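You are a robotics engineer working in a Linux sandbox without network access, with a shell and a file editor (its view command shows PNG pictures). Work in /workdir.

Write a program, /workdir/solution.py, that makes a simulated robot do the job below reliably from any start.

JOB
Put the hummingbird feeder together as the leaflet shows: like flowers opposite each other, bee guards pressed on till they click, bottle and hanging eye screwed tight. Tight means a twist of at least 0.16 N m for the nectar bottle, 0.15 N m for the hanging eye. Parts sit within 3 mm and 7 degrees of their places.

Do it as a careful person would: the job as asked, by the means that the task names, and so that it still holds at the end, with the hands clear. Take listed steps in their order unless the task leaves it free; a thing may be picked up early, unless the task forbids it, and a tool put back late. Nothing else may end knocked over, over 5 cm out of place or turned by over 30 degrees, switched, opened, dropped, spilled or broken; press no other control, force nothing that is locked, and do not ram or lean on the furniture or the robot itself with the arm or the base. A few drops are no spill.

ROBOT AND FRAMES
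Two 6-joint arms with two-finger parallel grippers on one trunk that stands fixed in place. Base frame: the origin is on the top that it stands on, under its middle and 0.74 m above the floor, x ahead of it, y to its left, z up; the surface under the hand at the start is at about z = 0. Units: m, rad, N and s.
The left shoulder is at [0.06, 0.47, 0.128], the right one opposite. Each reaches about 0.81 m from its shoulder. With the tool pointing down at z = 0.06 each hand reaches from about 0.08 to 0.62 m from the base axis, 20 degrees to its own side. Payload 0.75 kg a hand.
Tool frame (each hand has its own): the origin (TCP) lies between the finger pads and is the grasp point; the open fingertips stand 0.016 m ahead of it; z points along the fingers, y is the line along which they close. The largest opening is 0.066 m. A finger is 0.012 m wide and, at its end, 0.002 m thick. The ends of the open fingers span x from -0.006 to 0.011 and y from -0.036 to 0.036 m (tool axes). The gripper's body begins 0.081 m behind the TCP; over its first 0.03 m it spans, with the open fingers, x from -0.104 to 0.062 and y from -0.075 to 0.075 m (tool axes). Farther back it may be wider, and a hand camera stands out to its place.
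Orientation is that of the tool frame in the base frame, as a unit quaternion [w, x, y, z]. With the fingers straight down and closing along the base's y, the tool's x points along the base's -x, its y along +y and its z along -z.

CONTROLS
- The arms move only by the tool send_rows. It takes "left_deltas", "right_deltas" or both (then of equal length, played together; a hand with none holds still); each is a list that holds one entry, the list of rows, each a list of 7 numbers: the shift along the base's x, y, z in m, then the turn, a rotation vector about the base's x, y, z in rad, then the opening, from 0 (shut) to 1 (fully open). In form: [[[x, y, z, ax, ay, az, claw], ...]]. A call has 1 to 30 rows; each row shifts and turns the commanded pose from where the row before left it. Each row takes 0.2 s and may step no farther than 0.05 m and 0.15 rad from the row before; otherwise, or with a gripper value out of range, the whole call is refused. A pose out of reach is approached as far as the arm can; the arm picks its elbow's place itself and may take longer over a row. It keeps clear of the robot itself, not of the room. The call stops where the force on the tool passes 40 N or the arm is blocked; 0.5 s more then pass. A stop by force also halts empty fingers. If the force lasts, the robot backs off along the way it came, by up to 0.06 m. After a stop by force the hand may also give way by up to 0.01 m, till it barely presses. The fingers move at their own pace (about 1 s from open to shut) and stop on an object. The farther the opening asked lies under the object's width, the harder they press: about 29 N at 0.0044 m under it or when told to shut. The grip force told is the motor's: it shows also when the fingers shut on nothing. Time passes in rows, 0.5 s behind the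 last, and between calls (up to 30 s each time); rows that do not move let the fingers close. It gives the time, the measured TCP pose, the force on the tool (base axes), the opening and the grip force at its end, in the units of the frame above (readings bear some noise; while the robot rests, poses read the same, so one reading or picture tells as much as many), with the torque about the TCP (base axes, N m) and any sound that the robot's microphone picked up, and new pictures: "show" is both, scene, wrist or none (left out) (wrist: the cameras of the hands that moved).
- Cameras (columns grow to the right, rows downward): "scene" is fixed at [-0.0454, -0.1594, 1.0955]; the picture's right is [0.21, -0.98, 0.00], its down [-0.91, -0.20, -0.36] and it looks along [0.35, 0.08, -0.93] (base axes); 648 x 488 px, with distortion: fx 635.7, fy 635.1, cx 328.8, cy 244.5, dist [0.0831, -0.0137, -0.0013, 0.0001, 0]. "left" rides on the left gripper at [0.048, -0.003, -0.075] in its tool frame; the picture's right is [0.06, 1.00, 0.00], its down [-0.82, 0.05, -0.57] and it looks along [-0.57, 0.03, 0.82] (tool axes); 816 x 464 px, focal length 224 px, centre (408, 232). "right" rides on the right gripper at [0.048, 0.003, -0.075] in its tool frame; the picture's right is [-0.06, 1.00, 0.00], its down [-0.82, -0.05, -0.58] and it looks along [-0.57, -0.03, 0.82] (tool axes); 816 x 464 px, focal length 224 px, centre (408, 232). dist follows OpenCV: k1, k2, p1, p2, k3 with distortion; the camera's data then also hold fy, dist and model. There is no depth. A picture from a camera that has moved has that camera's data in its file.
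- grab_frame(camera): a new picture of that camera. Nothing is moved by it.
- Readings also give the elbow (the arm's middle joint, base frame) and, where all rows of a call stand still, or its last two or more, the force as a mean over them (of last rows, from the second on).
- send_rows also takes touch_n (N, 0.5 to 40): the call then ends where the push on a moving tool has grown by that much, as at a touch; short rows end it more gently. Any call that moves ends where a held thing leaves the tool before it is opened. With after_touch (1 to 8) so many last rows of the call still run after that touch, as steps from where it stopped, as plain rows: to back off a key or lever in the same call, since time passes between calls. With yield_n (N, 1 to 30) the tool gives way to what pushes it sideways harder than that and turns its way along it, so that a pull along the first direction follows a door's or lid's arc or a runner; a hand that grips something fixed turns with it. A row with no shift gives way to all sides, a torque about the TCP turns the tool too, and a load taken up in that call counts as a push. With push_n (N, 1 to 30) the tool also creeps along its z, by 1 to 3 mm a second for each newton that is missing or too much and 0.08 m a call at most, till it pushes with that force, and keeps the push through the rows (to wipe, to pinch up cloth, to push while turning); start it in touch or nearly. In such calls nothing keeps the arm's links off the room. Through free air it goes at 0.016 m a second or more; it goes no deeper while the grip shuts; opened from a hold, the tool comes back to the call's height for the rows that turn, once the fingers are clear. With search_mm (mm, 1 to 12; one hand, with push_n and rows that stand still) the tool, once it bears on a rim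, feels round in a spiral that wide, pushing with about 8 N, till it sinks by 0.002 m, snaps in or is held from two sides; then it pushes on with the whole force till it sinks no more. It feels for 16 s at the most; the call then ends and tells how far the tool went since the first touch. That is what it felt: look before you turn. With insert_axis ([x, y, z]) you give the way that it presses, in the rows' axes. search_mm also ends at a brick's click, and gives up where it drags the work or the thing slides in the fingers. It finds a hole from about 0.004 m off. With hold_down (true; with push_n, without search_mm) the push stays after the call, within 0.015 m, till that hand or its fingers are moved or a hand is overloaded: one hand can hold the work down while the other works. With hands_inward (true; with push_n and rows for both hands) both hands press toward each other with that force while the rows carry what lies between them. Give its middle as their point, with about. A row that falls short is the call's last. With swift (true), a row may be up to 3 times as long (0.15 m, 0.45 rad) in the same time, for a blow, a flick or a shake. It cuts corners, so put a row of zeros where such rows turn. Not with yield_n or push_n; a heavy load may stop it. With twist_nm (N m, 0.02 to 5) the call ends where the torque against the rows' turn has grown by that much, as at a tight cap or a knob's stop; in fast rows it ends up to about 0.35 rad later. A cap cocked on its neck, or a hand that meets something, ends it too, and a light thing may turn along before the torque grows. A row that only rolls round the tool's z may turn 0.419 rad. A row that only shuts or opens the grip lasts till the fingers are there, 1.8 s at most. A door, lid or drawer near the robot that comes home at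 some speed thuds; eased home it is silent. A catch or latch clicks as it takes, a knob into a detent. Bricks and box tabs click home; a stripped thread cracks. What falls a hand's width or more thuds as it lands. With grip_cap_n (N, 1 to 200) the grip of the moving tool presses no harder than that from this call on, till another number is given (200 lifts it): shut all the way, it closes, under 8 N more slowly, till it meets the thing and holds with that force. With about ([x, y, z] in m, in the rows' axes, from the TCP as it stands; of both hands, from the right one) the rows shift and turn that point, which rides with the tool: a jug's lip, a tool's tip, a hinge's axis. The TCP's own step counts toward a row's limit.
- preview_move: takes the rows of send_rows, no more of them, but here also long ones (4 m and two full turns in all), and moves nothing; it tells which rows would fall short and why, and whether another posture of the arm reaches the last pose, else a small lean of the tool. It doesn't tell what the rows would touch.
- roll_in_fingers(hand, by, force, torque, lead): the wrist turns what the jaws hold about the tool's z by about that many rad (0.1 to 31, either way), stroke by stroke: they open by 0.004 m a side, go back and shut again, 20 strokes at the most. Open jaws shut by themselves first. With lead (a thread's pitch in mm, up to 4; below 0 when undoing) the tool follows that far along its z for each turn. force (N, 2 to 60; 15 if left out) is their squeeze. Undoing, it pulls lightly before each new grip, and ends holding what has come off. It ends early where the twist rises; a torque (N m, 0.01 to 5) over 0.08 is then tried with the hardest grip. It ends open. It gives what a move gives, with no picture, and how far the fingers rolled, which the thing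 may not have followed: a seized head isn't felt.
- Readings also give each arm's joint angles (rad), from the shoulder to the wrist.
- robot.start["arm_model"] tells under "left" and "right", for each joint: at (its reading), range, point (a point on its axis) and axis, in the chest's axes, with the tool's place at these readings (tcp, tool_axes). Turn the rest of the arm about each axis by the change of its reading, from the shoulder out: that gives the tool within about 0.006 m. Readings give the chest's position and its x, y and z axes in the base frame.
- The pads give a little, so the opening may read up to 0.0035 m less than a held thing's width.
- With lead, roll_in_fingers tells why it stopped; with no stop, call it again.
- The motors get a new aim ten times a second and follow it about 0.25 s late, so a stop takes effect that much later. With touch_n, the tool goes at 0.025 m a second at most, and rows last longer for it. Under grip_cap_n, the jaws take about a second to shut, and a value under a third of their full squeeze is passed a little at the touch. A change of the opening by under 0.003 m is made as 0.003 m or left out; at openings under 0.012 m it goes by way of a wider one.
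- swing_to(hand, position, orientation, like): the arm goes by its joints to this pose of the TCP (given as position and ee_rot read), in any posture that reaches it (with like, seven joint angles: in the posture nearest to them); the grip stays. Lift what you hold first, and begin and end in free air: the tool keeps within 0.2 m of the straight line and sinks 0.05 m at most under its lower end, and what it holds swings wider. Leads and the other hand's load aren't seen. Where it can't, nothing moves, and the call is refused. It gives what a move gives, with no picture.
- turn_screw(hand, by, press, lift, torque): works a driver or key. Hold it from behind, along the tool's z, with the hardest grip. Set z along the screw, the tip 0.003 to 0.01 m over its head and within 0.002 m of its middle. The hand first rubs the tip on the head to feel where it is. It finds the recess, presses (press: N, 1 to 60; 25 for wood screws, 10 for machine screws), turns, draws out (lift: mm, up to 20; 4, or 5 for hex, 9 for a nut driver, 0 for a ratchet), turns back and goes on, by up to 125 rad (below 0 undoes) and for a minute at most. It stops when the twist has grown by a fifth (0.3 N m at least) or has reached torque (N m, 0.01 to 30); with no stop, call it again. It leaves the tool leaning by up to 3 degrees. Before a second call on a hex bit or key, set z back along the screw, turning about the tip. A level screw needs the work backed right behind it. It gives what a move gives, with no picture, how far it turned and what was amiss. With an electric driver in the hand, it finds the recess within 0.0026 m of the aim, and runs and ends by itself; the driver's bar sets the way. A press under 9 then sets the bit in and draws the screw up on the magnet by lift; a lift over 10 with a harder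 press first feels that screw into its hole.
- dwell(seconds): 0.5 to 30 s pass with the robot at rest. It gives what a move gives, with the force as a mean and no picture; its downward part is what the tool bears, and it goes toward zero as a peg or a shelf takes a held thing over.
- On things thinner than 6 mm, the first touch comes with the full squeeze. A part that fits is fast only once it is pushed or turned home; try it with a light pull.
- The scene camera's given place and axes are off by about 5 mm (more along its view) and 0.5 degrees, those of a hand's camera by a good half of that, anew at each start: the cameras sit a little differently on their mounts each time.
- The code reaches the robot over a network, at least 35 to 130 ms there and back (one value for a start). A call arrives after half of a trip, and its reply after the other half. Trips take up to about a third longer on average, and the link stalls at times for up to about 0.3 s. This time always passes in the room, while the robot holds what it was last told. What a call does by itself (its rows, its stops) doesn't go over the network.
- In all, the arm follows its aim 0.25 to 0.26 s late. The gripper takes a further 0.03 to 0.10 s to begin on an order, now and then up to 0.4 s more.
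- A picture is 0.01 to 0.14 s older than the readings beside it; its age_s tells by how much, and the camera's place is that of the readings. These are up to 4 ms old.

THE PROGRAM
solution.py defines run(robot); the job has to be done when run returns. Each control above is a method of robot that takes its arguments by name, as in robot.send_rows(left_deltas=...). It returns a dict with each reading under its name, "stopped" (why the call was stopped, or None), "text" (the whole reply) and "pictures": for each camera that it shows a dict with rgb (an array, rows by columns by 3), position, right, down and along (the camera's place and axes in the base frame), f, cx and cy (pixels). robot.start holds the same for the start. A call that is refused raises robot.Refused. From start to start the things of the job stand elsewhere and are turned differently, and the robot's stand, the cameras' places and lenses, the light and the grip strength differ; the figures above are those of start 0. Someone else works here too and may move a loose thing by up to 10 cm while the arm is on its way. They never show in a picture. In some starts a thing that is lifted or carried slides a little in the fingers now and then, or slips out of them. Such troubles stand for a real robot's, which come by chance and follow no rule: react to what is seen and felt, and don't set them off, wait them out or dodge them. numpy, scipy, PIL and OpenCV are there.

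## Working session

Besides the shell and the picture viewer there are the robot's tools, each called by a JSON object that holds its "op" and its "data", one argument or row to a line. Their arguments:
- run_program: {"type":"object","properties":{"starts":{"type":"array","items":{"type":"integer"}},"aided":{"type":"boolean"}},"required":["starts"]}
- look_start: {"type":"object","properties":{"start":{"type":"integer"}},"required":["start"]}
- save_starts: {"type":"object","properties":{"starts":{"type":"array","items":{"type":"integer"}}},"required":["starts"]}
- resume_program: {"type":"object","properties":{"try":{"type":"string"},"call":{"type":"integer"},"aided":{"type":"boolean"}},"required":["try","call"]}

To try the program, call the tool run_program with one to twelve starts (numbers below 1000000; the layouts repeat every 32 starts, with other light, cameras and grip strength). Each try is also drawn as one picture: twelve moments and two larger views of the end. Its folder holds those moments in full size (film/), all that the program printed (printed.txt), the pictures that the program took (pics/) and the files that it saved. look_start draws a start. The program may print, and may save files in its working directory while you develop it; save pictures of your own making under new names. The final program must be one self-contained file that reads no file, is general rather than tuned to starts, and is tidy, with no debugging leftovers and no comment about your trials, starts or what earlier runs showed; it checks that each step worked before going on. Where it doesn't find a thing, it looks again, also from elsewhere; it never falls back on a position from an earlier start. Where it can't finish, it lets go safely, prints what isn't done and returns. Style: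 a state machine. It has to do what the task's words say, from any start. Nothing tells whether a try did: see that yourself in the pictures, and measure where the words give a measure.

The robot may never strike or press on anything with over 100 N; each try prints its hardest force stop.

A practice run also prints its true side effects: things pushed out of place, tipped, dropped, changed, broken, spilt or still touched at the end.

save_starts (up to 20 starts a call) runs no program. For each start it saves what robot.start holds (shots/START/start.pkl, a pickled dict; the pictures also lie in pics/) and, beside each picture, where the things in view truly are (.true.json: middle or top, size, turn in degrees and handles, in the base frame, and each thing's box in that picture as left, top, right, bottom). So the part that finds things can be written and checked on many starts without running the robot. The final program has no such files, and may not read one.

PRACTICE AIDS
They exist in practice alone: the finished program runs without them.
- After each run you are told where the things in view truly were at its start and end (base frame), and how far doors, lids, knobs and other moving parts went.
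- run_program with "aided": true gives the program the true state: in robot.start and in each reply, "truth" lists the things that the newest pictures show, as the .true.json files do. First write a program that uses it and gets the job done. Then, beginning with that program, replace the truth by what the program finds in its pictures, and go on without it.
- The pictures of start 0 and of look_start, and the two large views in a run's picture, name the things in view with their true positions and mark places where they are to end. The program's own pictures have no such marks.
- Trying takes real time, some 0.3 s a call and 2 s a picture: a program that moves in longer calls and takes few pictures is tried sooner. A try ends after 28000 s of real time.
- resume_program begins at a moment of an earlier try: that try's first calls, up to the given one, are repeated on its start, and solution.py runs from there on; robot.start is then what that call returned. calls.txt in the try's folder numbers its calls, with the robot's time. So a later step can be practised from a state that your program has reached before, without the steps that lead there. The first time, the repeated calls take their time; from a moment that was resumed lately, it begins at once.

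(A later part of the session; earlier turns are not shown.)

```bash
cd /workdir; cat src/45_finding.py src/50_calibration.py
```

```text
# ------------------------------------------------------------------ finding

TABLE_X, TABLE_Y = (-0.07, 0.68), (-0.57, 0.57)
ON_TABLE = [0.01, 0.01, 0.001, 0.005, 0.005, 0.2]
NEARLY = [0.004, 0.004, 0.003, 0.005, 0.005, 0.04]
HIGH_UP = [0.01, 0.01, 0.005, 0.005, 0.005, 0.2]
WIDE = (16, 10, 6, 4, 3, 2)
SPINS = every(240)


def table_grid(step, z):
    return np.stack(np.meshgrid(np.arange(*TABLE_X, step), np.arange(*TABLE_Y, step), [z], indexing="ij"), -1)[:, :, 0]


def spread(points, count):
    """So many of the points, as far apart as may be."""
    chosen, apart = [0], np.linalg.norm(points - points[0], axis=1)
    while len(chosen) < min(count, len(points)):
        chosen.append(int(np.argmax(apart)))
        apart = np.minimum(apart, np.linalg.norm(points - points[chosen[-1]], axis=1))
    return chosen


class Pattern:
    """Points that show a part's colour when it rests in one way, and points around it that do not."""

    def __init__(self, kind, axes, yaws, step, solids=None, lift=0.0):
        self.pose = shifted(kind.resting(np.zeros(2), axes), UP * lift)
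        self.kind, self.yaws, self.step, self.colour = kind, yaws, step * MM, kind.shape_at(self.pose).colour
        solids = [carry(self.pose, solid) for solid in solids or kind.shape_at(self.pose).solids]
        inside = np.vstack([solid.mean(axis=0) * (1 - share) + solid * share for solid in solids for share in (0.45, 0.8)])
        self.inside = inside[spread(inside, 40)]
        plan = np.zeros((300, 300), np.uint8)
        for solid in solids:
            cv2.fillConvexPoly(plan, cv2.convexHull(np.round(solid[:, 1::-1] / MM + 150).astype(np.int32)), 1)
        away = cv2.distanceTransform(1 - plan, cv2.DIST_L2, 5) - 4 - 0.25 * np.ptp(inside[:, 2]) / MM
        around = (np.argwhere((away > 0) & (away < 2)) - 150) * MM
        self.around = np.c_[around, np.full(len(around), inside[:, 2].mean())][spread(around, 32)]

    def proposals(self, view, count=5):
        """The poses at which the picture best matches the pattern."""
        like = likeness(self.colour, view.rgb)
        anchor = self.inside[np.argmin(np.linalg.norm(self.inside - self.inside.mean(axis=0), axis=1))]
        cells = table_grid(self.step, anchor[2]).reshape(-1, 3)
        values, seen = view.read(like, cells)
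        cells = cells[seen & (values > 0.4)]
        cells = cells[::1 + len(cells) * len(self.yaws) // 40000]
        if not len(cells):
            return []
        places = np.array([cells - about_z(yaw) @ anchor for yaw in self.yaws])
        scores = 0.0
        for sign, points in ((1, self.inside), (-1, self.around)):
            values, seen = view.read(like, places[:, :, None] + np.array([points @ about_z(yaw).T for yaw in self.yaws])[:, None])
            scores = scores + sign * np.sum(values * seen, axis=-1) / (seen.sum(axis=-1) + 1.0) - 9.0 * (seen.mean(axis=-1) < 0.4)
        poses = []
        while len(poses) < count and scores.max() > 0.35:
            k, cell = np.unravel_index(np.argmax(scores), scores.shape)
            poses.append(on_table(*places[k, cell, :2], self.yaws[k]) @ self.pose)
            scores[np.linalg.norm(places - places[k, cell], axis=-1) < 1.5 * self.kind.radius] = 0
        return poses


UPRIGHT, LYING, ON_SHOULDER, UPSIDE_DOWN = np.eye(3), about_y(math.pi / 2), about_y(2.33), np.diag([1.0, -1.0, -1.0])
HOLDER_FLOOR = 0.005
BASE_PATTERN = Pattern(FEEDER_BASE, UPRIGHT, [0.0], 5, BASE.solids[:2])
PATTERNS = [Pattern(PERCH_RING, UPRIGHT, every(32), 4),
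            Pattern(NECTAR_BOTTLE, LYING, every(24) / 2, 6, GLASS[1:]),
            Pattern(NECTAR_BOTTLE, UPRIGHT, [0.0], 3, CAP.solids[:1], HOLDER_FLOOR),
            Pattern(ANT_MOAT, UPRIGHT, [0.0], 3),
            Pattern(PINK_FLOWER, UPRIGHT, every(5) / 5, 2),
            Pattern(WHITE_FLOWER, UPRIGHT, every(5) / 5, 2),
            Pattern(BEE_GUARD, UPRIGHT, [0.0], 2),
            Pattern(HANGING_EYE, about_y(math.radians(104)) @ about_z(math.pi / 2), every(24), 2),
            Pattern(HANGING_EYE, UPRIGHT, every(12) / 2, 2)]


def around_axis(view, image, pose, points):
    """An image's mean at points of a part, for every turn of SPINS about its axis, and whether all were seen."""
    values, seen = view.read(image, carry(pose, np.array([points @ about_z(spin).T for spin in SPINS])))
    return np.sum(values * seen, axis=1) / np.maximum(seen.sum(axis=1), 1), seen.all(axis=1)


def spun_to_spouts(view, pose, riders):
    """The base's pose, turned as little as has the spouts' bores and the parts on them where the picture does."""
    light, scores = np.log(view.rgb.max(axis=-1) + 15), 0.15 * np.cos(SPINS)
    for spout in SPOUTS:
        (bore, seen), (rim, whole) = (around_axis(view, light, pose, circle(r, SPOUT_TOP, spout, 8)) for r in (0.0006, 0.003))
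        scores += np.clip(rim - bore, -0.1, 0.6) * seen * whole
    for rider in riders:
        like, (*_, z, radius) = likeness(rider.shape.colour, view.rgb), rider.kind.discs[1]
        inside, outside = (around_axis(view, like, pose, carry(rider.seat, circle(radius * size, z)))[0] for size in (0.8, 1.2))
        scores += 2 * (inside - outside)
    return pose @ frame(axes=about_z(SPINS[np.argmax(scores)]))


def spun_to_spokes(view, pose):
    spokes = np.vstack([circle(radius, 0.004, count=8) for radius in (0.084, 0.087, 0.09)])
    scores = around_axis(view, 1 - likeness("wood", view.rgb), pose, spokes)[0]
    return pose @ frame(axes=about_z(wrap(SPINS[np.argmax(scores)], math.pi / 4)))


def fit_holes(view, shape, guess, reach):
    """Shifts a small part across its axis till its holes lie on dark spots; a lone one must be ringed by its colour."""
    light, like = np.log(view.rgb.max(axis=-1) + 15), likeness(shape.colour, view.rgb)
    rims, steps = np.array(shape.holes), np.arange(-reach, reach, 0.0002)
    shifts, middles = np.stack(np.meshgrid(steps, steps, [0.0]), -1).reshape(-1, 1, 3), rims.mean(axis=1, keepdims=True)
    lone, best = len(rims) == 1, (NEVER, None)
    for spin in [0.0] if lone else every(6) / len(rims):
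        rings = [(middles + (rims - middles) * size).reshape(-1, 3) @ about_z(spin) for size in (0.55, 1.5)]
        inner, outer = (view.project(carry(guess, shifts + ring)) for ring in rings)
        darker = np.clip(view.sample(outer, light) - view.sample(inner, light), 0.0, 1.0) * ~view.marked(view.hidden, outer)
        tinted = (view.sample(outer, like) - view.sample(inner, like)) * lone
        scores = np.mean(np.sqrt(darker) * (0.5 + tinted), axis=1)
        k = np.argmax(scores)
        found = Fit(guess @ frame(shifts[k, 0]), np.mean((darker[k] > 0.12) & (tinted[k] > -0.05)), darker.shape[1])
        best = max(best, (scores[k], found), key=lambda option: option[0])
    return best[1]


def fit_resting(view, kind, guess, reaches=WIDE):
    """Fits a part that rests on the table: its place and heading."""
    shape = kind.shape_at(guess)
    found = fit(view, shape, guess, HIGH_UP if shape is CAP else ON_TABLE, reaches)
    if kind is PERCH_RING:
        found = fit(view, RING, spun_to_spokes(view, found.pose), ON_TABLE, (4, 3, 2))
    spin = turn_of(found.pose[:3, :3] @ guess[:3, :3].T)[2]
    found.pose = frame([*found.pose[:2, 3], guess[2, 3]], about_z(spin) @ guess[:3, :3])
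    return found


def band_shows(view, pose):
    """Whether the red band round the bottle's neck, which is plainer than the glass, is where this pose has it."""
    band = np.array([carry(pose, circle(0.0228, z)) for z in np.linspace(0.013, 0.019, 7)])
    facing = np.argsort(np.linalg.norm(band[3] - view.camera[:3, 3], axis=1))[:14]
    return view.sample(view.project(band[:, facing]), likeness("red", view.rgb)).mean(axis=1).max() > 0.5


def fit_close(view, kind, guess, earlier=()):
    """Fits a part from close by; with earlier views, that also shows whether a flower or a guard has fallen over."""
    def resting(axes):
        return fit_resting(view, kind, kind.resting(carry(guess, kind.middle), axes))

    def sieve_shows(found):
        return kind is BEE_GUARD and fit_holes(view, SIEVE, found.pose, 0.0015).good(0.6)

    def worth(found):
        merit = found.merit + sum(fit(old, kind.shape, found.pose, NEARLY, (4, 3, 2)).merit for old in earlier)
        return merit * (1 + 0.03 * (found is first) + sieve_shows(found))

    first = fit_resting(view, kind, guess)
    if kind.shape_at(guess) is WHOLE_BOTTLE and not first.good(0.5):
        near = fit_resting(view, kind, guess, WIDE[-3:])
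        return Fit(near.pose, 0.5, near.points) if band_shows(view, near.pose) else first
    if kind not in ON_SPOUTS or first.pose[2, 2] > 0.9 and sieve_shows(first):
        return first
    ways = [about_z(heading(first.pose[:3, 0])) @ way for way in (UPRIGHT, UPSIDE_DOWN)]
    ways += [about_z(yaw) @ way for way in (LYING, ON_SHOULDER) for yaw in every(12) if kind is BEE_GUARD]
    return max([first, *map(resting, ways)], key=worth)


def sightings(view, kind):
    """Fits of this kind of part wherever a picture seems to show one."""
    guesses = [pose for pattern in PATTERNS if pattern.kind is kind for pose in pattern.proposals(view)]
    guesses += [kind.resting(carry(pose, kind.middle), about_z(math.pi) @ pose[:3, :3])
                for pose in guesses if kind.shape_at(pose) is WHOLE_BOTTLE]
    return [found for found in (fit_resting(view, kind, guess) for guess in guesses) if found.good(0.4, 10)]


def support(views, part):
    """How far the pictures that should show a part bear it out, and the part as the best of them has it.

    A plain picture from right above outweighs the slanting ones, in which glare may hide the part.
    """
    total, overhead, best = 0.0, NEVER, (0.0, part.pose)
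    for view in views:
        seen = view.read(view.hidden, carry(part.pose, part.kind.hull))[1].mean()
        if seen > 0.4:
            found = fit_resting(view, part.kind, part.pose)
            steep = unit(view.camera[:3, 3] - part.pose[:3, 3])[2]
            total += (found.agreement - 0.4) * seen * steep ** 2
            if steep > 0.93 and found.good(0.6):
                overhead = max(overhead, min(found.agreement - 0.55, 0.25) * seen)
            best = max(best, (found.agreement ** 2 * seen * steep, found.pose), key=lambda option: option[0])
    return max(total, overhead), Part(part.kind, best[1])


def find_parts(views, kind, count, room):
    """The likeliest parts of a kind, up to so many, each with the support that the pictures give it."""
    candidates, parts = [], []
    for found in sorted((found for view in views for found in sightings(view, kind)), key=lambda found: -found.merit):
        part = Part(kind, found.pose)
        if room.margin(part.place[None])[0] > min(kind.radius / 2, 0.012) and not any(
                norm(part.place - other.place) < 0.006 and part.pose[:3, 2] @ other.pose[:3, 2] > 0.9 for other in candidates):
            candidates.append(part)
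    for score, part in sorted((support(views, part) for part in candidates[:8 * count + 12]), key=lambda option: -option[0]):
        if len(parts) < count and all(norm(part.place - other.place) > kind.radius + 0.01 for _, other in parts):
            parts.append((score, part))
    return parts


def find_lump(views, colour, middle, radius, room):
    """The cells round the waist of the biggest lump near a middle that has this colour in nearly all pictures."""
    cells = middle + np.stack(np.mgrid[-115:116:2, -115:116:2, -36:41:2], axis=-1) * MM
    readings = [view.read(likeness(colour, view.rgb), cells) for view in views]
    filled = sum(values * seen for values, seen in readings) > 0.68 * sum(seen for _, seen in readings) + 0.5
    filled &= np.linalg.norm((cells - middle)[..., :2], axis=-1) < radius
    filled[filled] = room.gaps(cells[filled]) > 0
    labels = ndimage.label(ndimage.binary_opening(filled))[0]
    lump = labels == 1 + np.argmax(np.bincount(labels.ravel(), minlength=2)[1:])
    waist = np.argmax(ndimage.uniform_filter1d(lump.sum(axis=(0, 1), dtype=float), 5, mode="constant"))
    return cells[lump & (np.abs(np.arange(lump.shape[2]) - waist) <= 3)]


def mosaic(views, z, feature):
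    """A feature of the pictures, seen from above at this height and averaged over them, and where any saw it."""
    grid = table_grid(2 * MM, z)
    readings = [view.read(feature(view.rgb), grid) for view in views]
    count = sum(seen.astype(float) for _, seen in readings)
    return grid, sum(values * seen for values, seen in readings) / np.maximum(count, 1), count > 0


def find_leaflet(views):
    """The middle of the leaflet's foot, with its x pointing behind it."""
    grid, white, seen = mosaic(views, 0.0, lambda rgb: likeness("white", rgb))
    evidence, best = (white - 0.4) * seen, (NEVER, None)
    cells = np.stack(np.mgrid[-50:51, -135:136], axis=-1) * 2 * MM
    for yaw in np.radians(np.arange(-12, 13, 2)):
        behind, aside = np.moveaxis(cells @ about_z(yaw)[:2, :2], -1, 0)
        kernel = np.where((behind > 0) & (np.abs(aside) < 0.21), 1.0, -1.0) * (np.abs(behind) < 0.03) * (np.abs(aside) < 0.26)
        score = cv2.filter2D(evidence, -1, kernel, borderType=cv2.BORDER_CONSTANT)
        cell = np.unravel_index(np.argmax(score), score.shape)
        best = max(best, (score[cell], on_table(*grid[cell][:2], yaw)), key=lambda option: option[0])
    return best[1]


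def find_holder(views):
    """The bottle holder shows as a light ring of the table's colour with shade inside and outside of it."""
    grid, light, seen = mosaic(views, 0.017, lambda rgb: np.log(rgb.max(axis=-1) + 15) * likeness("wood", rgb))
    light, score = np.where(seen, light, np.nan), 0.0
    for angle in every(32):
        inner, top, outer = (np.roll(light, np.round(-radius / 2 * about_z(angle)[:2, 0]).astype(int), axis=(0, 1))
                             for radius in (16, 23, 30))
        score = score + np.nan_to_num(np.clip(top - np.maximum(inner, outer), -0.15, 0.15), nan=-0.02)
    return grid[np.unravel_index(np.argmax(score), score.shape)][:2]


# -------------------------------------------------------------- calibration

Solution = collections.namedtuple("Solution", "errors cost agreeing base")


class Calibration:
    """Finds an arm's joint zeros and its camera's seat from pictures of the base and of the fingers."""

    DOUBT = np.array([0.04] * 6 + [0.003] * 3 + [0.006] * 3)

    def __init__(self, arm):
        self.arm, self.seat = arm, arm.seat
        self.sightings, self.pictures, self.tips = [], [], None
        self.errors = np.zeros(12)

    def stations(self, base, chance, count):
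        """Poses of the hand that show the base, with the joints as different as may be."""
        arm, poses = self.arm, []
        for _ in range(4000):
            yaw = heading(base[:3, 3] - arm.shoulder) + chance.uniform(-2.8, 2.8)
            axes = turn([*chance.uniform(-0.65, 0.65, 2), 0.0]) @ hand_axes(yaw)
            aside = about_z(yaw)[:, 0] * chance.uniform(0.02, 0.05)
            pose = frame(base[:3, 3] + UP * 0.04 - axes[:, 2] * chance.uniform(0.09, 0.16) + aside, axes)
            if len(poses) < 80 and arm.ease(pose) > 0.15 and arm.room.gap(arm.outline(pose)) > 0.03:
                poses.append(pose)
        if len(poses) < count:
            raise Trouble(f"the {arm.side} arm cannot get near the base")
        joints = np.array([arm.joints_for(pose) for pose in poses]) * [1, 2, 2, 1.5, 1.5, 0.5]
        return [poses[k] for k in sorted(spread(joints, count), key=lambda k: joints[k, 5])]

    def add(self, view, found):
        weight = np.linalg.cholesky(np.linalg.inv(found.spread + np.diag([0.0003 ** 2] * 3 + [0.003 ** 2] * 3))).T
        self.sightings.append((self.arm.joints, inverse(view.camera) @ found.pose, weight))
        self.pictures.append(view.rgb)
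        self.last_view = view

    def measure_fingers(self):
        """The fingers stay put in all pictures while the table behind them changes."""
        view = copy.copy(self.last_view)
        view.rgb, view.camera = np.mean(self.pictures, axis=0), self.seat
        view.hidden = np.zeros_like(view.hidden)
        view = view.without(finger_roots(self.arm.width), np.eye(4), 8)
        found = fit(view, Shape("dark", fingers(self.arm.width)), np.eye(4), [0.003] * 3 + [1e-5] * 3, (14, 10, 6, 4, 2, 2))
        if found.good(0.5):
            self.tips = -found.pose[:3, 3], np.linalg.cholesky(np.linalg.inv(found.spread[:3, :3] + np.eye(3) * 0.0005 ** 2)).T

    def seat_with(self, errors):
        return frame(self.seat[:3, 3] + errors[6:9], turn(errors[9:12]) @ self.seat[:3, :3])

    def seen_at(self, errors, sighting):
        return self.arm.forward(sighting[0] + errors[:6]) @ self.seat_with(errors) @ sighting[1]

    def attempt(self, groups):
        """The best errors if the base stood still during each group of sightings."""
        def misses(x):
            result = [x[:12] / self.DOUBT]
            if self.tips:
                result.append(self.tips[1] @ (x[6:9] + np.cross(x[9:12], [0, 0, 0.008] - self.seat[:3, 3]) - self.tips[0]))
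            for group, place in zip(groups, x[12:].reshape(-1, 3)):
                for sighting in group:
                    off = inverse(on_table(*place)) @ self.seen_at(x, sighting)
                    result.append(sighting[2] @ np.r_[off[:3, 3], wrap_spin(off[:3, :3], 4)])
            return np.concatenate(result)

        firsts = [self.seen_at(self.errors, group[0]) for group in groups]
        start = np.concatenate([self.errors] + [[*pose[:2, 3], heading(pose[:3, 0])] for pose in firsts])
        best = least_squares(misses, start, x_scale=np.r_[self.DOUBT, [0.01] * 3 * len(groups)], loss="cauchy", f_scale=3)
        misfits = np.mean(best.fun[-6 * len(self.sightings):].reshape(-1, 6) ** 2, axis=1)
        return Solution(best.x[:12], best.cost, int(np.sum(misfits < 7)), on_table(*best.x[-3:]))

    def solve(self):
        """Updates the arm with the best solution, which allows for the base having been moved once."""
        seen = self.sightings
        best = self.attempt([seen])
        if best.agreeing < len(seen):
            splits = [self.attempt([seen[:k], seen[k:]]) for k in range(2, len(seen) - 1)]
            best = min([best] + splits, key=lambda option: option.cost)
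        self.errors = best.errors
        self.arm.zero, self.arm.seat = self.errors[:6], self.seat_with(self.errors)
        return best


def reconcile(places):
    """Turns both arms' waist zeros so that they agree on the base, given where each has it; gives its pose."""
    def swung(arm, angle):
        return frame(arm.shoulder, about_z(angle)) @ frame(-arm.shoulder) @ places[arm]

    def misses(angles):
        return np.r_[(swung(arms[0], angles[0]) - swung(arms[1], angles[1]))[:2, 3] / 0.001, angles / 0.04]

    arms = list(places)
    angles = least_squares(misses, np.zeros(2), x_scale=0.01).x
    for arm, angle in zip(arms, angles):
        arm.zero[0] += arm.sense * angle
    return swung(arms[1], angles[1])
```

```bash
cd /workdir; cat src/55_scene.py src/80_machine.py; cat dev/dry.py
```

```text
# -------------------------------------------------------------------- scene

LOOKOUTS = [(0.25, -0.41, -70), (0.43, -0.36, 0), (0.27, -0.27, 0), (0.39, -0.13, 0), (0.22, -0.07, 70), (0.16, -0.22, 170)]
SWEEP = np.array([(0.08, -0.22), (0.27, -0.46), (0.55, -0.4), (0.57, -0.22), (0.35, -0.25), (0.18, -0.03), (0.5, -0.03),
                  (0.5, 0.16), (0.38, 0.35), (0.16, 0.22)])
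FIXTURE_SOLIDS = [lathe([(radius, z) for z in np.linspace(0, min(top, 0.3), 8)], (x, y), 16) for x, y, radius, top in FIXTURES]
ANYHOW = [0.02, 0.02, 0.02, 0.05, 0.05, 0.05]
SWINGS = np.radians([12, -12, 24, -24, 36, -36, 50, -50])
ON_STUD = [0.001, 0.001, 0.001, 0.005, 0.005, 0.2]
LIKELY, SURE = 0.1, 0.3


class Scene:
    """What is known of the parts, and the arms that look at them."""

    def __init__(self, robot):
        self.link, self.room, self.chance = Link(robot), Room(), np.random.default_rng(0)
        self.left, self.right = self.arms = [Arm(self.link, self.room, side) for side in ("left", "right")]
        self.base, self.parts, self.unsure, self.tours = Part(FEEDER_BASE, np.eye(4)), [], [], 0

    def loose(self, *kinds):
        return [part for part in self.parts if part.kind in kinds and part.seat is None]

    def mounted(self, *kinds):
        return [part for part in self.base.riders if part.kind in kinds]

    def note(self, part, pose):
        part.pose = pose
        self.room.things[part] = part.kind.cylinders(pose)
        for rider in part.riders:
            self.note(rider, pose @ rider.seat)

    def mount(self, part, seat):
        if part.seat is None:
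            self.base.riders.append(part)
        part.seat = seat
        self.note(part, self.base.pose @ seat)

    def unmount(self, part):
        self.base.riders.remove(part)
        self.lift(part)

    def lift(self, part):
        for lifted in part.whole:
            self.room.things.pop(lifted, None)
        part.views = []

    def use(self, arm):
        """Sends the other arm home."""
        other = self.left if arm is self.right else self.right
        if norm((other.pose - other.home)[:3, 3]) > 0.08:
            other.travel(other.home)

    def tour(self):
        """Pictures of the whole table, each time from somewhat different places."""
        shots = []
        for arm in self.arms:
            self.use(arm)
            arm.opening = FULL_OPENING
            for lookout in LOOKOUTS:
                x, y, yaw = lookout + self.chance.uniform(-1, 1, 3) * [0.025, 0.025, 30] * (self.tours > 0)
                poses = (frame([x, y * arm.sense, z], hand_axes(math.radians(yaw) * arm.sense)) for z in (0.22, 0.25, 0.28))
                pose = next((p for p in poses if arm.ease(p) > 0.02 and self.room.gap(arm.outline(p)) > 0.03), None)
                if pose is not None:
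                    arm.travel(pose)
                    shots.append(arm.shoot())
        self.tours += 1
        return shots

    def overlook(self, places):
        """A picture from right above each of the places that a camera gets to."""
        shots = []
        for place in places:
            options = ((arm, frame([*place[:2], z], hand_axes(yaw, pitch)) @ frame(-arm.seat[:3, 3]))
                       for pitch in (0.0, 0.3, 0.6) for z in (0.26, 0.32) for arm in self.arms[::-1]
                       for yaw in every(12, self.chance.uniform(-1.5, 0.0)))
            for arm, pose in options:
                if arm.ease(pose) > 0.1 and self.room.gap(arm.outline(pose)) > 0.03:
                    self.use(arm)
                    arm.travel(pose)
                    shots.append(arm.shoot())
                    break
        return shots

    def sweep(self):
        """Pictures from right above all of the table."""
        return self.overlook(SWEEP + self.chance.uniform(-0.03, 0.03, SWEEP.shape))

    def overlook_all(self):
        """Pictures from above the places where a part seems to be, and above the things that may hide a missing one."""
        hiders = [tall.place for tall in [self.base] + self.loose(NECTAR_BOTTLE, ANT_MOAT)] + [self.room.things["holder"][0][:2]]
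        return self.overlook(self.unsure + hiders * (self.missing(*LOOSE_KINDS) > 0))

    def stray(self, kind):
        """The space that a part fills which has come to lie anyhow on the base or in the moat, as cells; or None."""
        arm, colour = self.right, kind.shape.colour
        self.use(arm)
        arm.opening = FULL_OPENING
        for rise, radius in [(0.14, 0.05)] * len(self.mounted(ANT_MOAT)) + [(0.0, 0.11)]:
            views = []
            for pose in Calibration(arm).stations(shifted(self.base.pose, UP * rise), self.chance, 8):
                arm.travel(pose)
                views.append(self.without_fixtures(arm.look()))
            for rider in self.base.riders:
                if rider.shape.colour == colour:
                    views = [view.without(rider.shape.solids, rider.pose, 4) for view in views]
            cells = find_lump(views, colour, np.r_[self.base.place, 0.04 + rise], radius, self.room)
            if len(cells) > 0.6 * (kind.radius / MM) ** 2:
                return cells
        return None

    def wanting(self, *kinds):
        """How many parts of these kinds are not on the base."""
        return sum(kind.count for kind in kinds) - len(self.mounted(*kinds))

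    def missing(self, *kinds):
        return self.wanting(*kinds) - len(self.loose(*kinds))

    def fit_base(self, view, guess, doubt=NEARLY, reaches=(10, 6, 4, 3, 2)):
        """Fits the base where the parts on it leave it in view."""
        def solids(*kinds):
            return [carry(part.seat, part.kind.skin) for part in self.mounted(*kinds)]

        view = view.without(solids(PINK_FLOWER, WHITE_FLOWER), guess, 4, STEMS)
        view = view.without(solids(BEE_GUARD, NECTAR_BOTTLE, ANT_MOAT, HANGING_EYE), guess, 4)
        shape = RINGED_BASE if self.mounted(PERCH_RING) else BASE
        found = fit(view, shape, guess, doubt, reaches)
        if found.good(0.3) and not found.good(0.85):
            others = [fit(view, shape, shifted(found.pose, UP * rise), doubt, (4, 3, 2)) for rise in (0.004, -0.004)]
            found = max([found] + others, key=lambda option: option.agreement * (1.0 if option is found else 0.9))
        return found

    def find_base(self, view, doubt):
        """The best fit of the base anywhere in a picture, however it is turned."""
        best = Fit(self.base.pose)
        for guess in [self.base.pose] + BASE_PATTERN.proposals(view, 2):
            rough = fit(view, ROUND_BASE, frame(guess[:3, 3], self.base.pose[:3, :3]), doubt, (25, 16, 10, 6, 4))
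            if rough.points:
                guess = spun_to_spouts(view, rough.pose, self.mounted(*ON_SPOUTS))
                best = max(best, self.fit_base(view, guess, doubt, (6, 4, 3, 2)), key=lambda found: found.merit)
        return best

    def place_base(self, views, doubt):
        best = max((self.find_base(view, doubt) for view in views), key=lambda found: found.agreement * found.merit)
        if not best.good(0.45, 60):
            raise Trouble("the base is not to be seen")
        self.note(self.base, levelled(best.pose))

    def base_stands_as_in(self, views):
        fits = [self.fit_base(view, self.base.pose) for view in views]
        return any(found.good(0.6, 60) and norm((found.pose - self.base.pose)[:2, 3]) < 0.01 for found in fits)

    def calibrate(self, arm):
        """Calibrates an arm on the base; gives the pose from which it saw it best."""
        self.use(arm)
        calibration, posts = Calibration(arm), []
        for count, agreement in ((8, 0.72), (4, 0.68), (4, 0.6)):
            for pose in calibration.stations(self.base.pose, self.chance, count):
                arm.travel(pose)
                view = arm.look()
                found = self.find_base(view, ANYHOW)
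                if found.good(agreement, 100):
                    calibration.add(view, found)
                    self.note(self.base, calibration.solve().base)
                    posts.append((found.merit, pose))
            if len(posts) >= 7:
                calibration.measure_fingers()
                solution = calibration.solve()
                if solution.agreeing >= 7:
                    arm.calibrated = True
                    self.note(self.base, solution.base)
                    return max(posts, key=lambda post: post[0])[1]
        arm.zero, arm.seat = np.zeros(6), calibration.seat
        raise Trouble(f"the {arm.side} arm's pictures of the base do not agree")

    def calibrate_both(self):
        """Calibrates the arms, then makes them agree on the base once it has stood still for both."""
        x, y = self.base.place
        self.room.things["unseen"] = [(x, y, 0.5, 0.06)] + [(*spot[:2], 0.06, 0.15) for spot in circle(0.25, 0.0, (x, y), 14)]
        posts, places = {}, {}
        for arm in self.arms:
            posts[arm], places[arm] = self.calibrate(arm), self.base.pose
        for arm in self.arms * 2:
            self.use(arm)
            arm.travel(posts[arm])
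            self.place_base([arm.look()], ON_TABLE)
            if norm((self.base.pose - places[arm])[:2, 3]) < 0.004:
                break
            places[arm] = self.base.pose
        self.note(self.base, reconcile(places))
        del self.room.things["unseen"]

    def without_fixtures(self, view):
        return view.without([LEAFLET], self.room.panel, 4).without(FIXTURE_SOLIDS, np.eye(4))

    def survey(self, views):
        """Finds the leaflet, the base, the loose parts and the bottle holder."""
        if "holder" not in self.room.things:
            self.room.put_leaflet(find_leaflet(views))
        views = [self.without_fixtures(view) for view in views]
        self.place_base(views, ON_TABLE)
        for part in self.loose(*LOOSE_KINDS):
            self.lift(part)
        self.parts, self.unsure, whole_views = [], [], views
        for part in self.base.whole:
            views = [view.without([part.kind.skin], part.pose) for view in views]
        holder = self.room.things.pop("holder", None)
        for kind in LOOSE_KINDS:
            doubtful = [part for part in self.mounted(kind) if not part.fast]
            count = kind.count - len(self.mounted(kind)) + len(doubtful)
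            for score, part in find_parts(views, kind, count, self.room) if count else ():
                if score < SURE and (score > -0.1 or self.missing(kind)):
                    self.unsure.append(part.place)
                if score > (LIKELY if self.missing(kind) else SURE):
                    self.parts.append(part)
                    self.note(part, part.pose)
                    views = [view.without(kind.lying_shape.solids, part.pose) for view in views]
            if len(self.loose(kind) + self.mounted(kind)) > kind.count:
                self.unmount(doubtful[-1])
        self.put_holder(holder[0][:2] if holder else None, views)
        self.find_riders(whole_views)

    def find_riders(self, views):
        """Notes missing parts of the step at hand that turn out to rest on their places on the base."""
        for kind in next((kinds for kinds in STEPS if self.wanting(*kinds)), ()):
            for seat in (frame(spot, about_z(spin)) for spot in RESTS[kind] for spin in every(8) / 2):
                if self.missing(kind) and all(norm((rider.seat - seat)[:3, 3]) > 0.011 for rider in self.base.riders):
                    score, part = support(views, Part(kind, self.base.pose @ seat))
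                    found = inverse(self.base.pose) @ part.pose
                    if score > SURE and norm((found - seat)[:2, 3]) < 0.005:
                        self.mount(part, frame(seat[:3, 3], found[:3, :3]))

    def put_holder(self, place, views):
        """The holder is under a bottle that stands at first; while no bottle is seen, one is allowed for in it."""
        standing = [bottle for bottle in self.loose(NECTAR_BOTTLE) if bottle.upright]
        if place is None:
            place = standing[0].place if standing else find_holder(views)
        self.room.things["holder"] = [(*place, 0.04, 0.15 if self.missing(NECTAR_BOTTLE) else 0.017)]
        for bottle in standing:
            self.note(bottle, frame([*bottle.place, HOLDER_FLOOR * (norm(bottle.place - place) < 0.02)]))

    def sight(self, arm, part):
        """Looks at a part, a loose one if need be also around its place, and notes where it is."""
        def away(found):
            return norm(Part(part.kind, found.pose).place - part.place)

        view = arm.look()
        if part is self.base:
            found = self.fit_base(view, part.pose, ON_TABLE, WIDE)
        elif part.seat is not None:
            found = self.fit_on_thread(view, part)
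        else:
            found = fit_close(view, part.kind, part.pose, part.views)
            part.views = [*part.views[-2:], view]
            others = [] if found.good(0.55) else sightings(view, part.kind)
            better = [other for other in others if other.good(max(found.agreement + 0.15, 0.55)) and away(other) < 0.03]
            found = min(better, key=away, default=found)
        if not found.good(0.35):
            raise Trouble(f"the {part.kind.name} is not where it was")
        self.note(part, levelled(found.pose) if part is self.base else found.pose)

    def fit_on_thread(self, view, part):
        """The moat, or else the bottle, tells where the feeder stands; the eye's own outline tells how it is turned."""
        under = self.mounted(NECTAR_BOTTLE, ANT_MOAT)[-1]
        found = fit(view if part is under else view.without(EYE.solids, part.pose), under.shape, under.pose, HIGH_UP, WIDE)
        if found.good(0.35):
            self.note(self.base, shifted(self.base.pose, (found.pose - under.pose)[:3, 3]))
            if part is not under:
                found = max((fit(view, part.close_shape, part.pose @ frame(axes=about_z(spin)), ON_STUD, WIDE[2:])
                             for spin in wrap(every(6)) / 2), key=lambda option: option.merit * (2 + option.pose[:3, 0] @ part.pose[:3, 0]))
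                self.mount(part, frame(part.seat[:3, 3], self.base.pose[:3, :3].T @ found.pose[:3, :3]))
        return found

    def in_hand(self, arm, part, held, view):
        """A part's pose in the hand, as the picture shows it; it may have swung about the pads."""
        def fitted(swing):
            guess = arm.pose @ frame(part.grip.pad, about_y(swing)) @ frame(-part.grip.pad) @ held
            if shape is GUARD and part.upright:
                return fit_holes(view, SIEVE, guess, 0.0025)
            return fit(view, shape, guess, doubt, WIDE if shape is CAP else (8, 4, 3, 2), arm.pose[:3, :3])

        shape = part.close_shape
        doubt = [0.002, 0.001, 0.002, 0.04 if shape is RING else 0.01, 0.04, 0.03]
        found = self.fit_base(view, arm.pose @ held) if part is self.base else fitted(0.0)
        if part.kind not in (FEEDER_BASE, NECTAR_BOTTLE) and not found.good(0.6):
            other = max(map(fitted, SWINGS), key=lambda option: option.merit)
            found = other if other.good(max(found.agreement + 0.2, 0.6)) else found
        return inverse(arm.pose) @ found.pose if found.good(0.35) else held


# ------------------------------------------------------------ state machine

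State = enum.Enum("State", "CALIBRATE SURVEY RING FLOWERS GUARDS BOTTLE MOAT EYE FINISH RECOVER")
MOST_FASTENINGS, MOST_TROUBLES, MOST_MOVES = 2, 9, 40


class Job:
    """Each state makes one move and names the next state; any trouble leads to RECOVER and a new survey."""

    def __init__(self, robot):
        self.scene = Scene(robot)
        self.handling = Handling(self.scene)
        self.mounting = Mounting(self.scene, self.handling)
        self.visits, self.troubles, self.fastenings = (collections.Counter() for _ in range(3))
        self.shots = None

    def run(self):
        state = State.CALIBRATE
        while state:
            self.visits[state] += 1
            try:
                state = getattr(self, state.name.lower())() if self.visits[state] <= MOST_MOVES else self.finish()
            except Surprise:
                continue
            except Trouble as trouble:
                print(f"{state.name}: {trouble}")
                self.troubles[state] += 1
                state = State.RECOVER if self.troubles[state] <= MOST_TROUBLES else self.finish()

    def next_loose(self, *kinds):
        """The part of these kinds to take next, or None if all are on."""
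        if not self.scene.wanting(*kinds):
            return None
        if not self.scene.loose(*kinds):
            if not any(self.handling.rescue(kind) for kind in kinds if kind in SMALL_KINDS and self.scene.missing(kind)):
                self.handling.uncover()
            raise Trouble(f"no loose {' or '.join(kind.name for kind in kinds)} is to be seen")
        return min(self.scene.loose(*kinds), key=lambda part: self.scene.right.distance(part.place))

    def advance(self, kinds, mount, fasten):
        """Makes one move towards having these parts on and fast; False if they are."""
        resting = [part for part in self.scene.mounted(*kinds) if not part.fast]
        part = resting[0] if resting else self.next_loose(*kinds)
        if resting and part.kind in SMALL_KINDS and self.fastenings[part] >= MOST_FASTENINGS:
            self.scene.unmount(part)
            self.handling.rescue(part.kind)
            raise Trouble(f"the {part.kind.name} has to be put on anew")
        arm, reach = (self.scene.left, RING_REACH) if PERCH_RING in kinds and not resting else (self.scene.right, WORK_REACH)
        if part and not self.handling.stage(arm, reach):
            self.fastenings[part] += bool(resting)
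            (fasten if resting else mount)(part)
        return part is not None

    def calibrate(self):
        shots = self.scene.tour()
        self.scene.place_base([shot.view() for shot in shots], ANYHOW)
        self.scene.calibrate_both()
        self.shots = shots if self.scene.base_stands_as_in([shot.view() for shot in shots]) else None
        return State.SURVEY

    def survey(self):
        shots, self.shots = self.shots or self.scene.tour(), None
        self.scene.survey([shot.view() for shot in shots])
        for further in (self.scene.overlook_all, self.scene.sweep, self.scene.overlook_all):
            if self.scene.missing(*LOOSE_KINDS) or self.scene.unsure and further != self.scene.sweep:
                shots += further()
                self.scene.survey([shot.view() for shot in shots])
        return State.RING

    def ring(self):
        return State.RING if self.advance([PERCH_RING], self.mounting.ring, self.mounting.brush) else State.FLOWERS

    def flowers(self):
        return State.FLOWERS if self.advance([PINK_FLOWER, WHITE_FLOWER], self.mounting.flower, self.mounting.recheck) else State.GUARDS

    def guards(self):
        return State.GUARDS if self.advance([BEE_GUARD], self.mounting.guard, self.mounting.press) else State.BOTTLE

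    def bottle(self):
        return State.BOTTLE if self.advance([NECTAR_BOTTLE], self.mounting.bottle, self.mounting.screw_again) else State.MOAT

    def moat(self):
        return State.MOAT if self.advance([ANT_MOAT], self.mounting.moat, self.mounting.recheck) else State.EYE

    def eye(self):
        return State.EYE if self.advance([HANGING_EYE], self.mounting.eye, self.mounting.screw_again) else State.FINISH

    def recover(self):
        self.handling.free_hands()
        return State.SURVEY if self.visits[State.SURVEY] else State.CALIBRATE

    def finish(self):
        try:
            self.handling.free_hands()
        except Trouble as trouble:
            print(f"The hands did not get home: {trouble}")
        left = [kind.name for kind in LOOSE_KINDS if sum(part.fast for part in self.scene.mounted(kind)) < kind.count]
        print(f"Not done: {', '.join(left)}." if left else "The feeder is put together.")


def run(robot):
    Job(robot).run()
# kinematic dry run: perfect arms, no vision
from lib import *
import lib,time,traceback
import os; FLIP=os.environ.get('FLIP')
class Dummy:
    def without(s,*a,**k): return s
    def share(s,*a): return 1
def dry(k,jolt=None,verbose=False):
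    job=Job(FakeRobot(k)); sc=job.scene; T=true_things(k); furnish_scene(sc,T); sc.parts.remove(sc.base); job.mounting.base=sc.base; sc.room.things.pop('leaflet',None)
    o=[o for o in T if o['name']=='leaflet']; o=o[0] if o else dict(centre=[.62,0],yaw=-90); y=math.radians(o['yaw']+90)
    sc.room.put_leaflet(on_table(*o['centre'][:2],y)@frame([-.092,0,0])); rng=np.random.default_rng(k+100*(jolt or 0))
    for p in sc.loose(NECTAR_BOTTLE):
        if not p.upright:
            for _ in range(200):
                P=p.kind.resting(p.place,about_z(rng.uniform(0,6.28))@LYING); c=np.array(p.kind.cylinders(P))
                if (sc.room.margin(c[:,:2],[p])-c[:,2]).min()>.002: sc.note(p,P); break
    if jolt:
        p=([sc.base]*4+sc.parts)[rng.integers(4+len(sc.parts))]
        for _ in range(200):
            a=rng.uniform(0,6.28); P=shifted(p.pose,about_z(a)[:,0]*rng.uniform(.05,.1)); c=np.array(p.kind.cylinders(P))
            if (sc.room.margin(c[:,:2],[p])-c[:,2]).min()>.004 and abs(P[1,3])<.53: sc.note(p,P); break
    if FLIP:
        for p in [sc.loose(PINK_FLOWER)[0],sc.loose(WHITE_FLOWER)[1]]+sc.loose(BEE_GUARD)[:3]:
            sc.note(p,p.kind.resting(p.place,about_z(rng.uniform(0,6.28))@(UPSIDE_DOWN if p.kind is not BEE_GUARD else [UPSIDE_DOWN,LYING,ON_SHOULDER][rng.integers(3)])))
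    Q={a:a.solve(a.home) for a in sc.arms}; M=[]; cur=[None]; gaps=[1]
    for a in sc.arms: a.aim=Q[a]; a.adrift=False; a.lead*=0; LEAD_PER_REACH[:]=0; USUAL_LEAD[:]=0
    Arm.joints=property(lambda a:Q[a]); Arm.width=property(lambda a:max(a.opening,cur[0].grip.width if cur[0] else 0)); Arm.look=lambda a:Dummy()
    def send(a,aims,free=True,**o):
        for q in aims: assert (q>a.limits[:,0]-.02).all() and (q<a.limits[:,1]+.02).all(),'limit'
        a.aim=Q[a]=aims[-1]; return 'twist' if 'twist_nm' in o and rng.random()<.4 else None
    Arm.send=send; Arm.bearing=lambda a,q,f:(setattr(a.link,'clicks',a.link.clicks+1),q)[1]; Mounting.tighten=lambda s,q:True
    lib.fit=lambda v,s,g,*a,**k:Fit(g,1,200); lib.fit_resting=lambda v,k,g:Fit(g,1,200); lib.fit_holes=lambda v,k,g,r:Fit(g,1,200); lib.fit_close=lambda v,k,g:Fit(g,1,200)
    def take(h,m): cur[0]=m; M.append(m.part.kind.name.split()[-1][:2]+m.arm.side[0].upper()*(m.arm is sc.left)+('%d'%round(math.degrees(angle_between((m.part.pose@m.grasp)[:3,2],-UP)))).lstrip('0')+('^' if not m.part.upright and m.goal[2,2]>.9 else '' if m.goal[2,3]>.02 and m.part.upright else '>')); _take(h,m)
    Handling.take=take; Handling.seize=lambda h,m:(cur.__setitem__(0,m),_seize(h,m))
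    st=State.RING; t=time.time()
    try:
        while st is not State.FINISH and len(M)<45: st=getattr(job,st.name.lower())()
    except Trouble as e: M.append(f'TROUBLE {e} base {sc.base.place}')
    except AssertionError as e: M.append('ASSERT '+traceback.format_exc()[-600:])
    return M,time.time()-t,job
_c=Mounting.catches; Mounting.catches=lambda s,m:(_c(s,m),s.arm.glide(shifted(s.arm.pose,-UP*.025)),True)[2]
_take=Handling.take; _seize=Handling.seize; _j=Arm.joints; _w=Arm.width
def one(k,j=0):
    Arm.joints,Arm.width=_j,_w
    return dry(k,j)
if __name__=='__main__':
    N=[]
    for j in eval(sys.argv[1]):
      for k in eval(sys.argv[2]):
        M,t,job=one(k,j); N.append(len(M))
        if len(M)>int(sys.argv[3]) or M[-1][:4] in('TROU','ASSE') or not job.scene.mounted(HANGING_EYE): print(k,j,len(M),'%.0fs'%t,' '.join(m for m in M if len(m)>2),flush=True)
    print('moves',np.mean(N),max(N))
```

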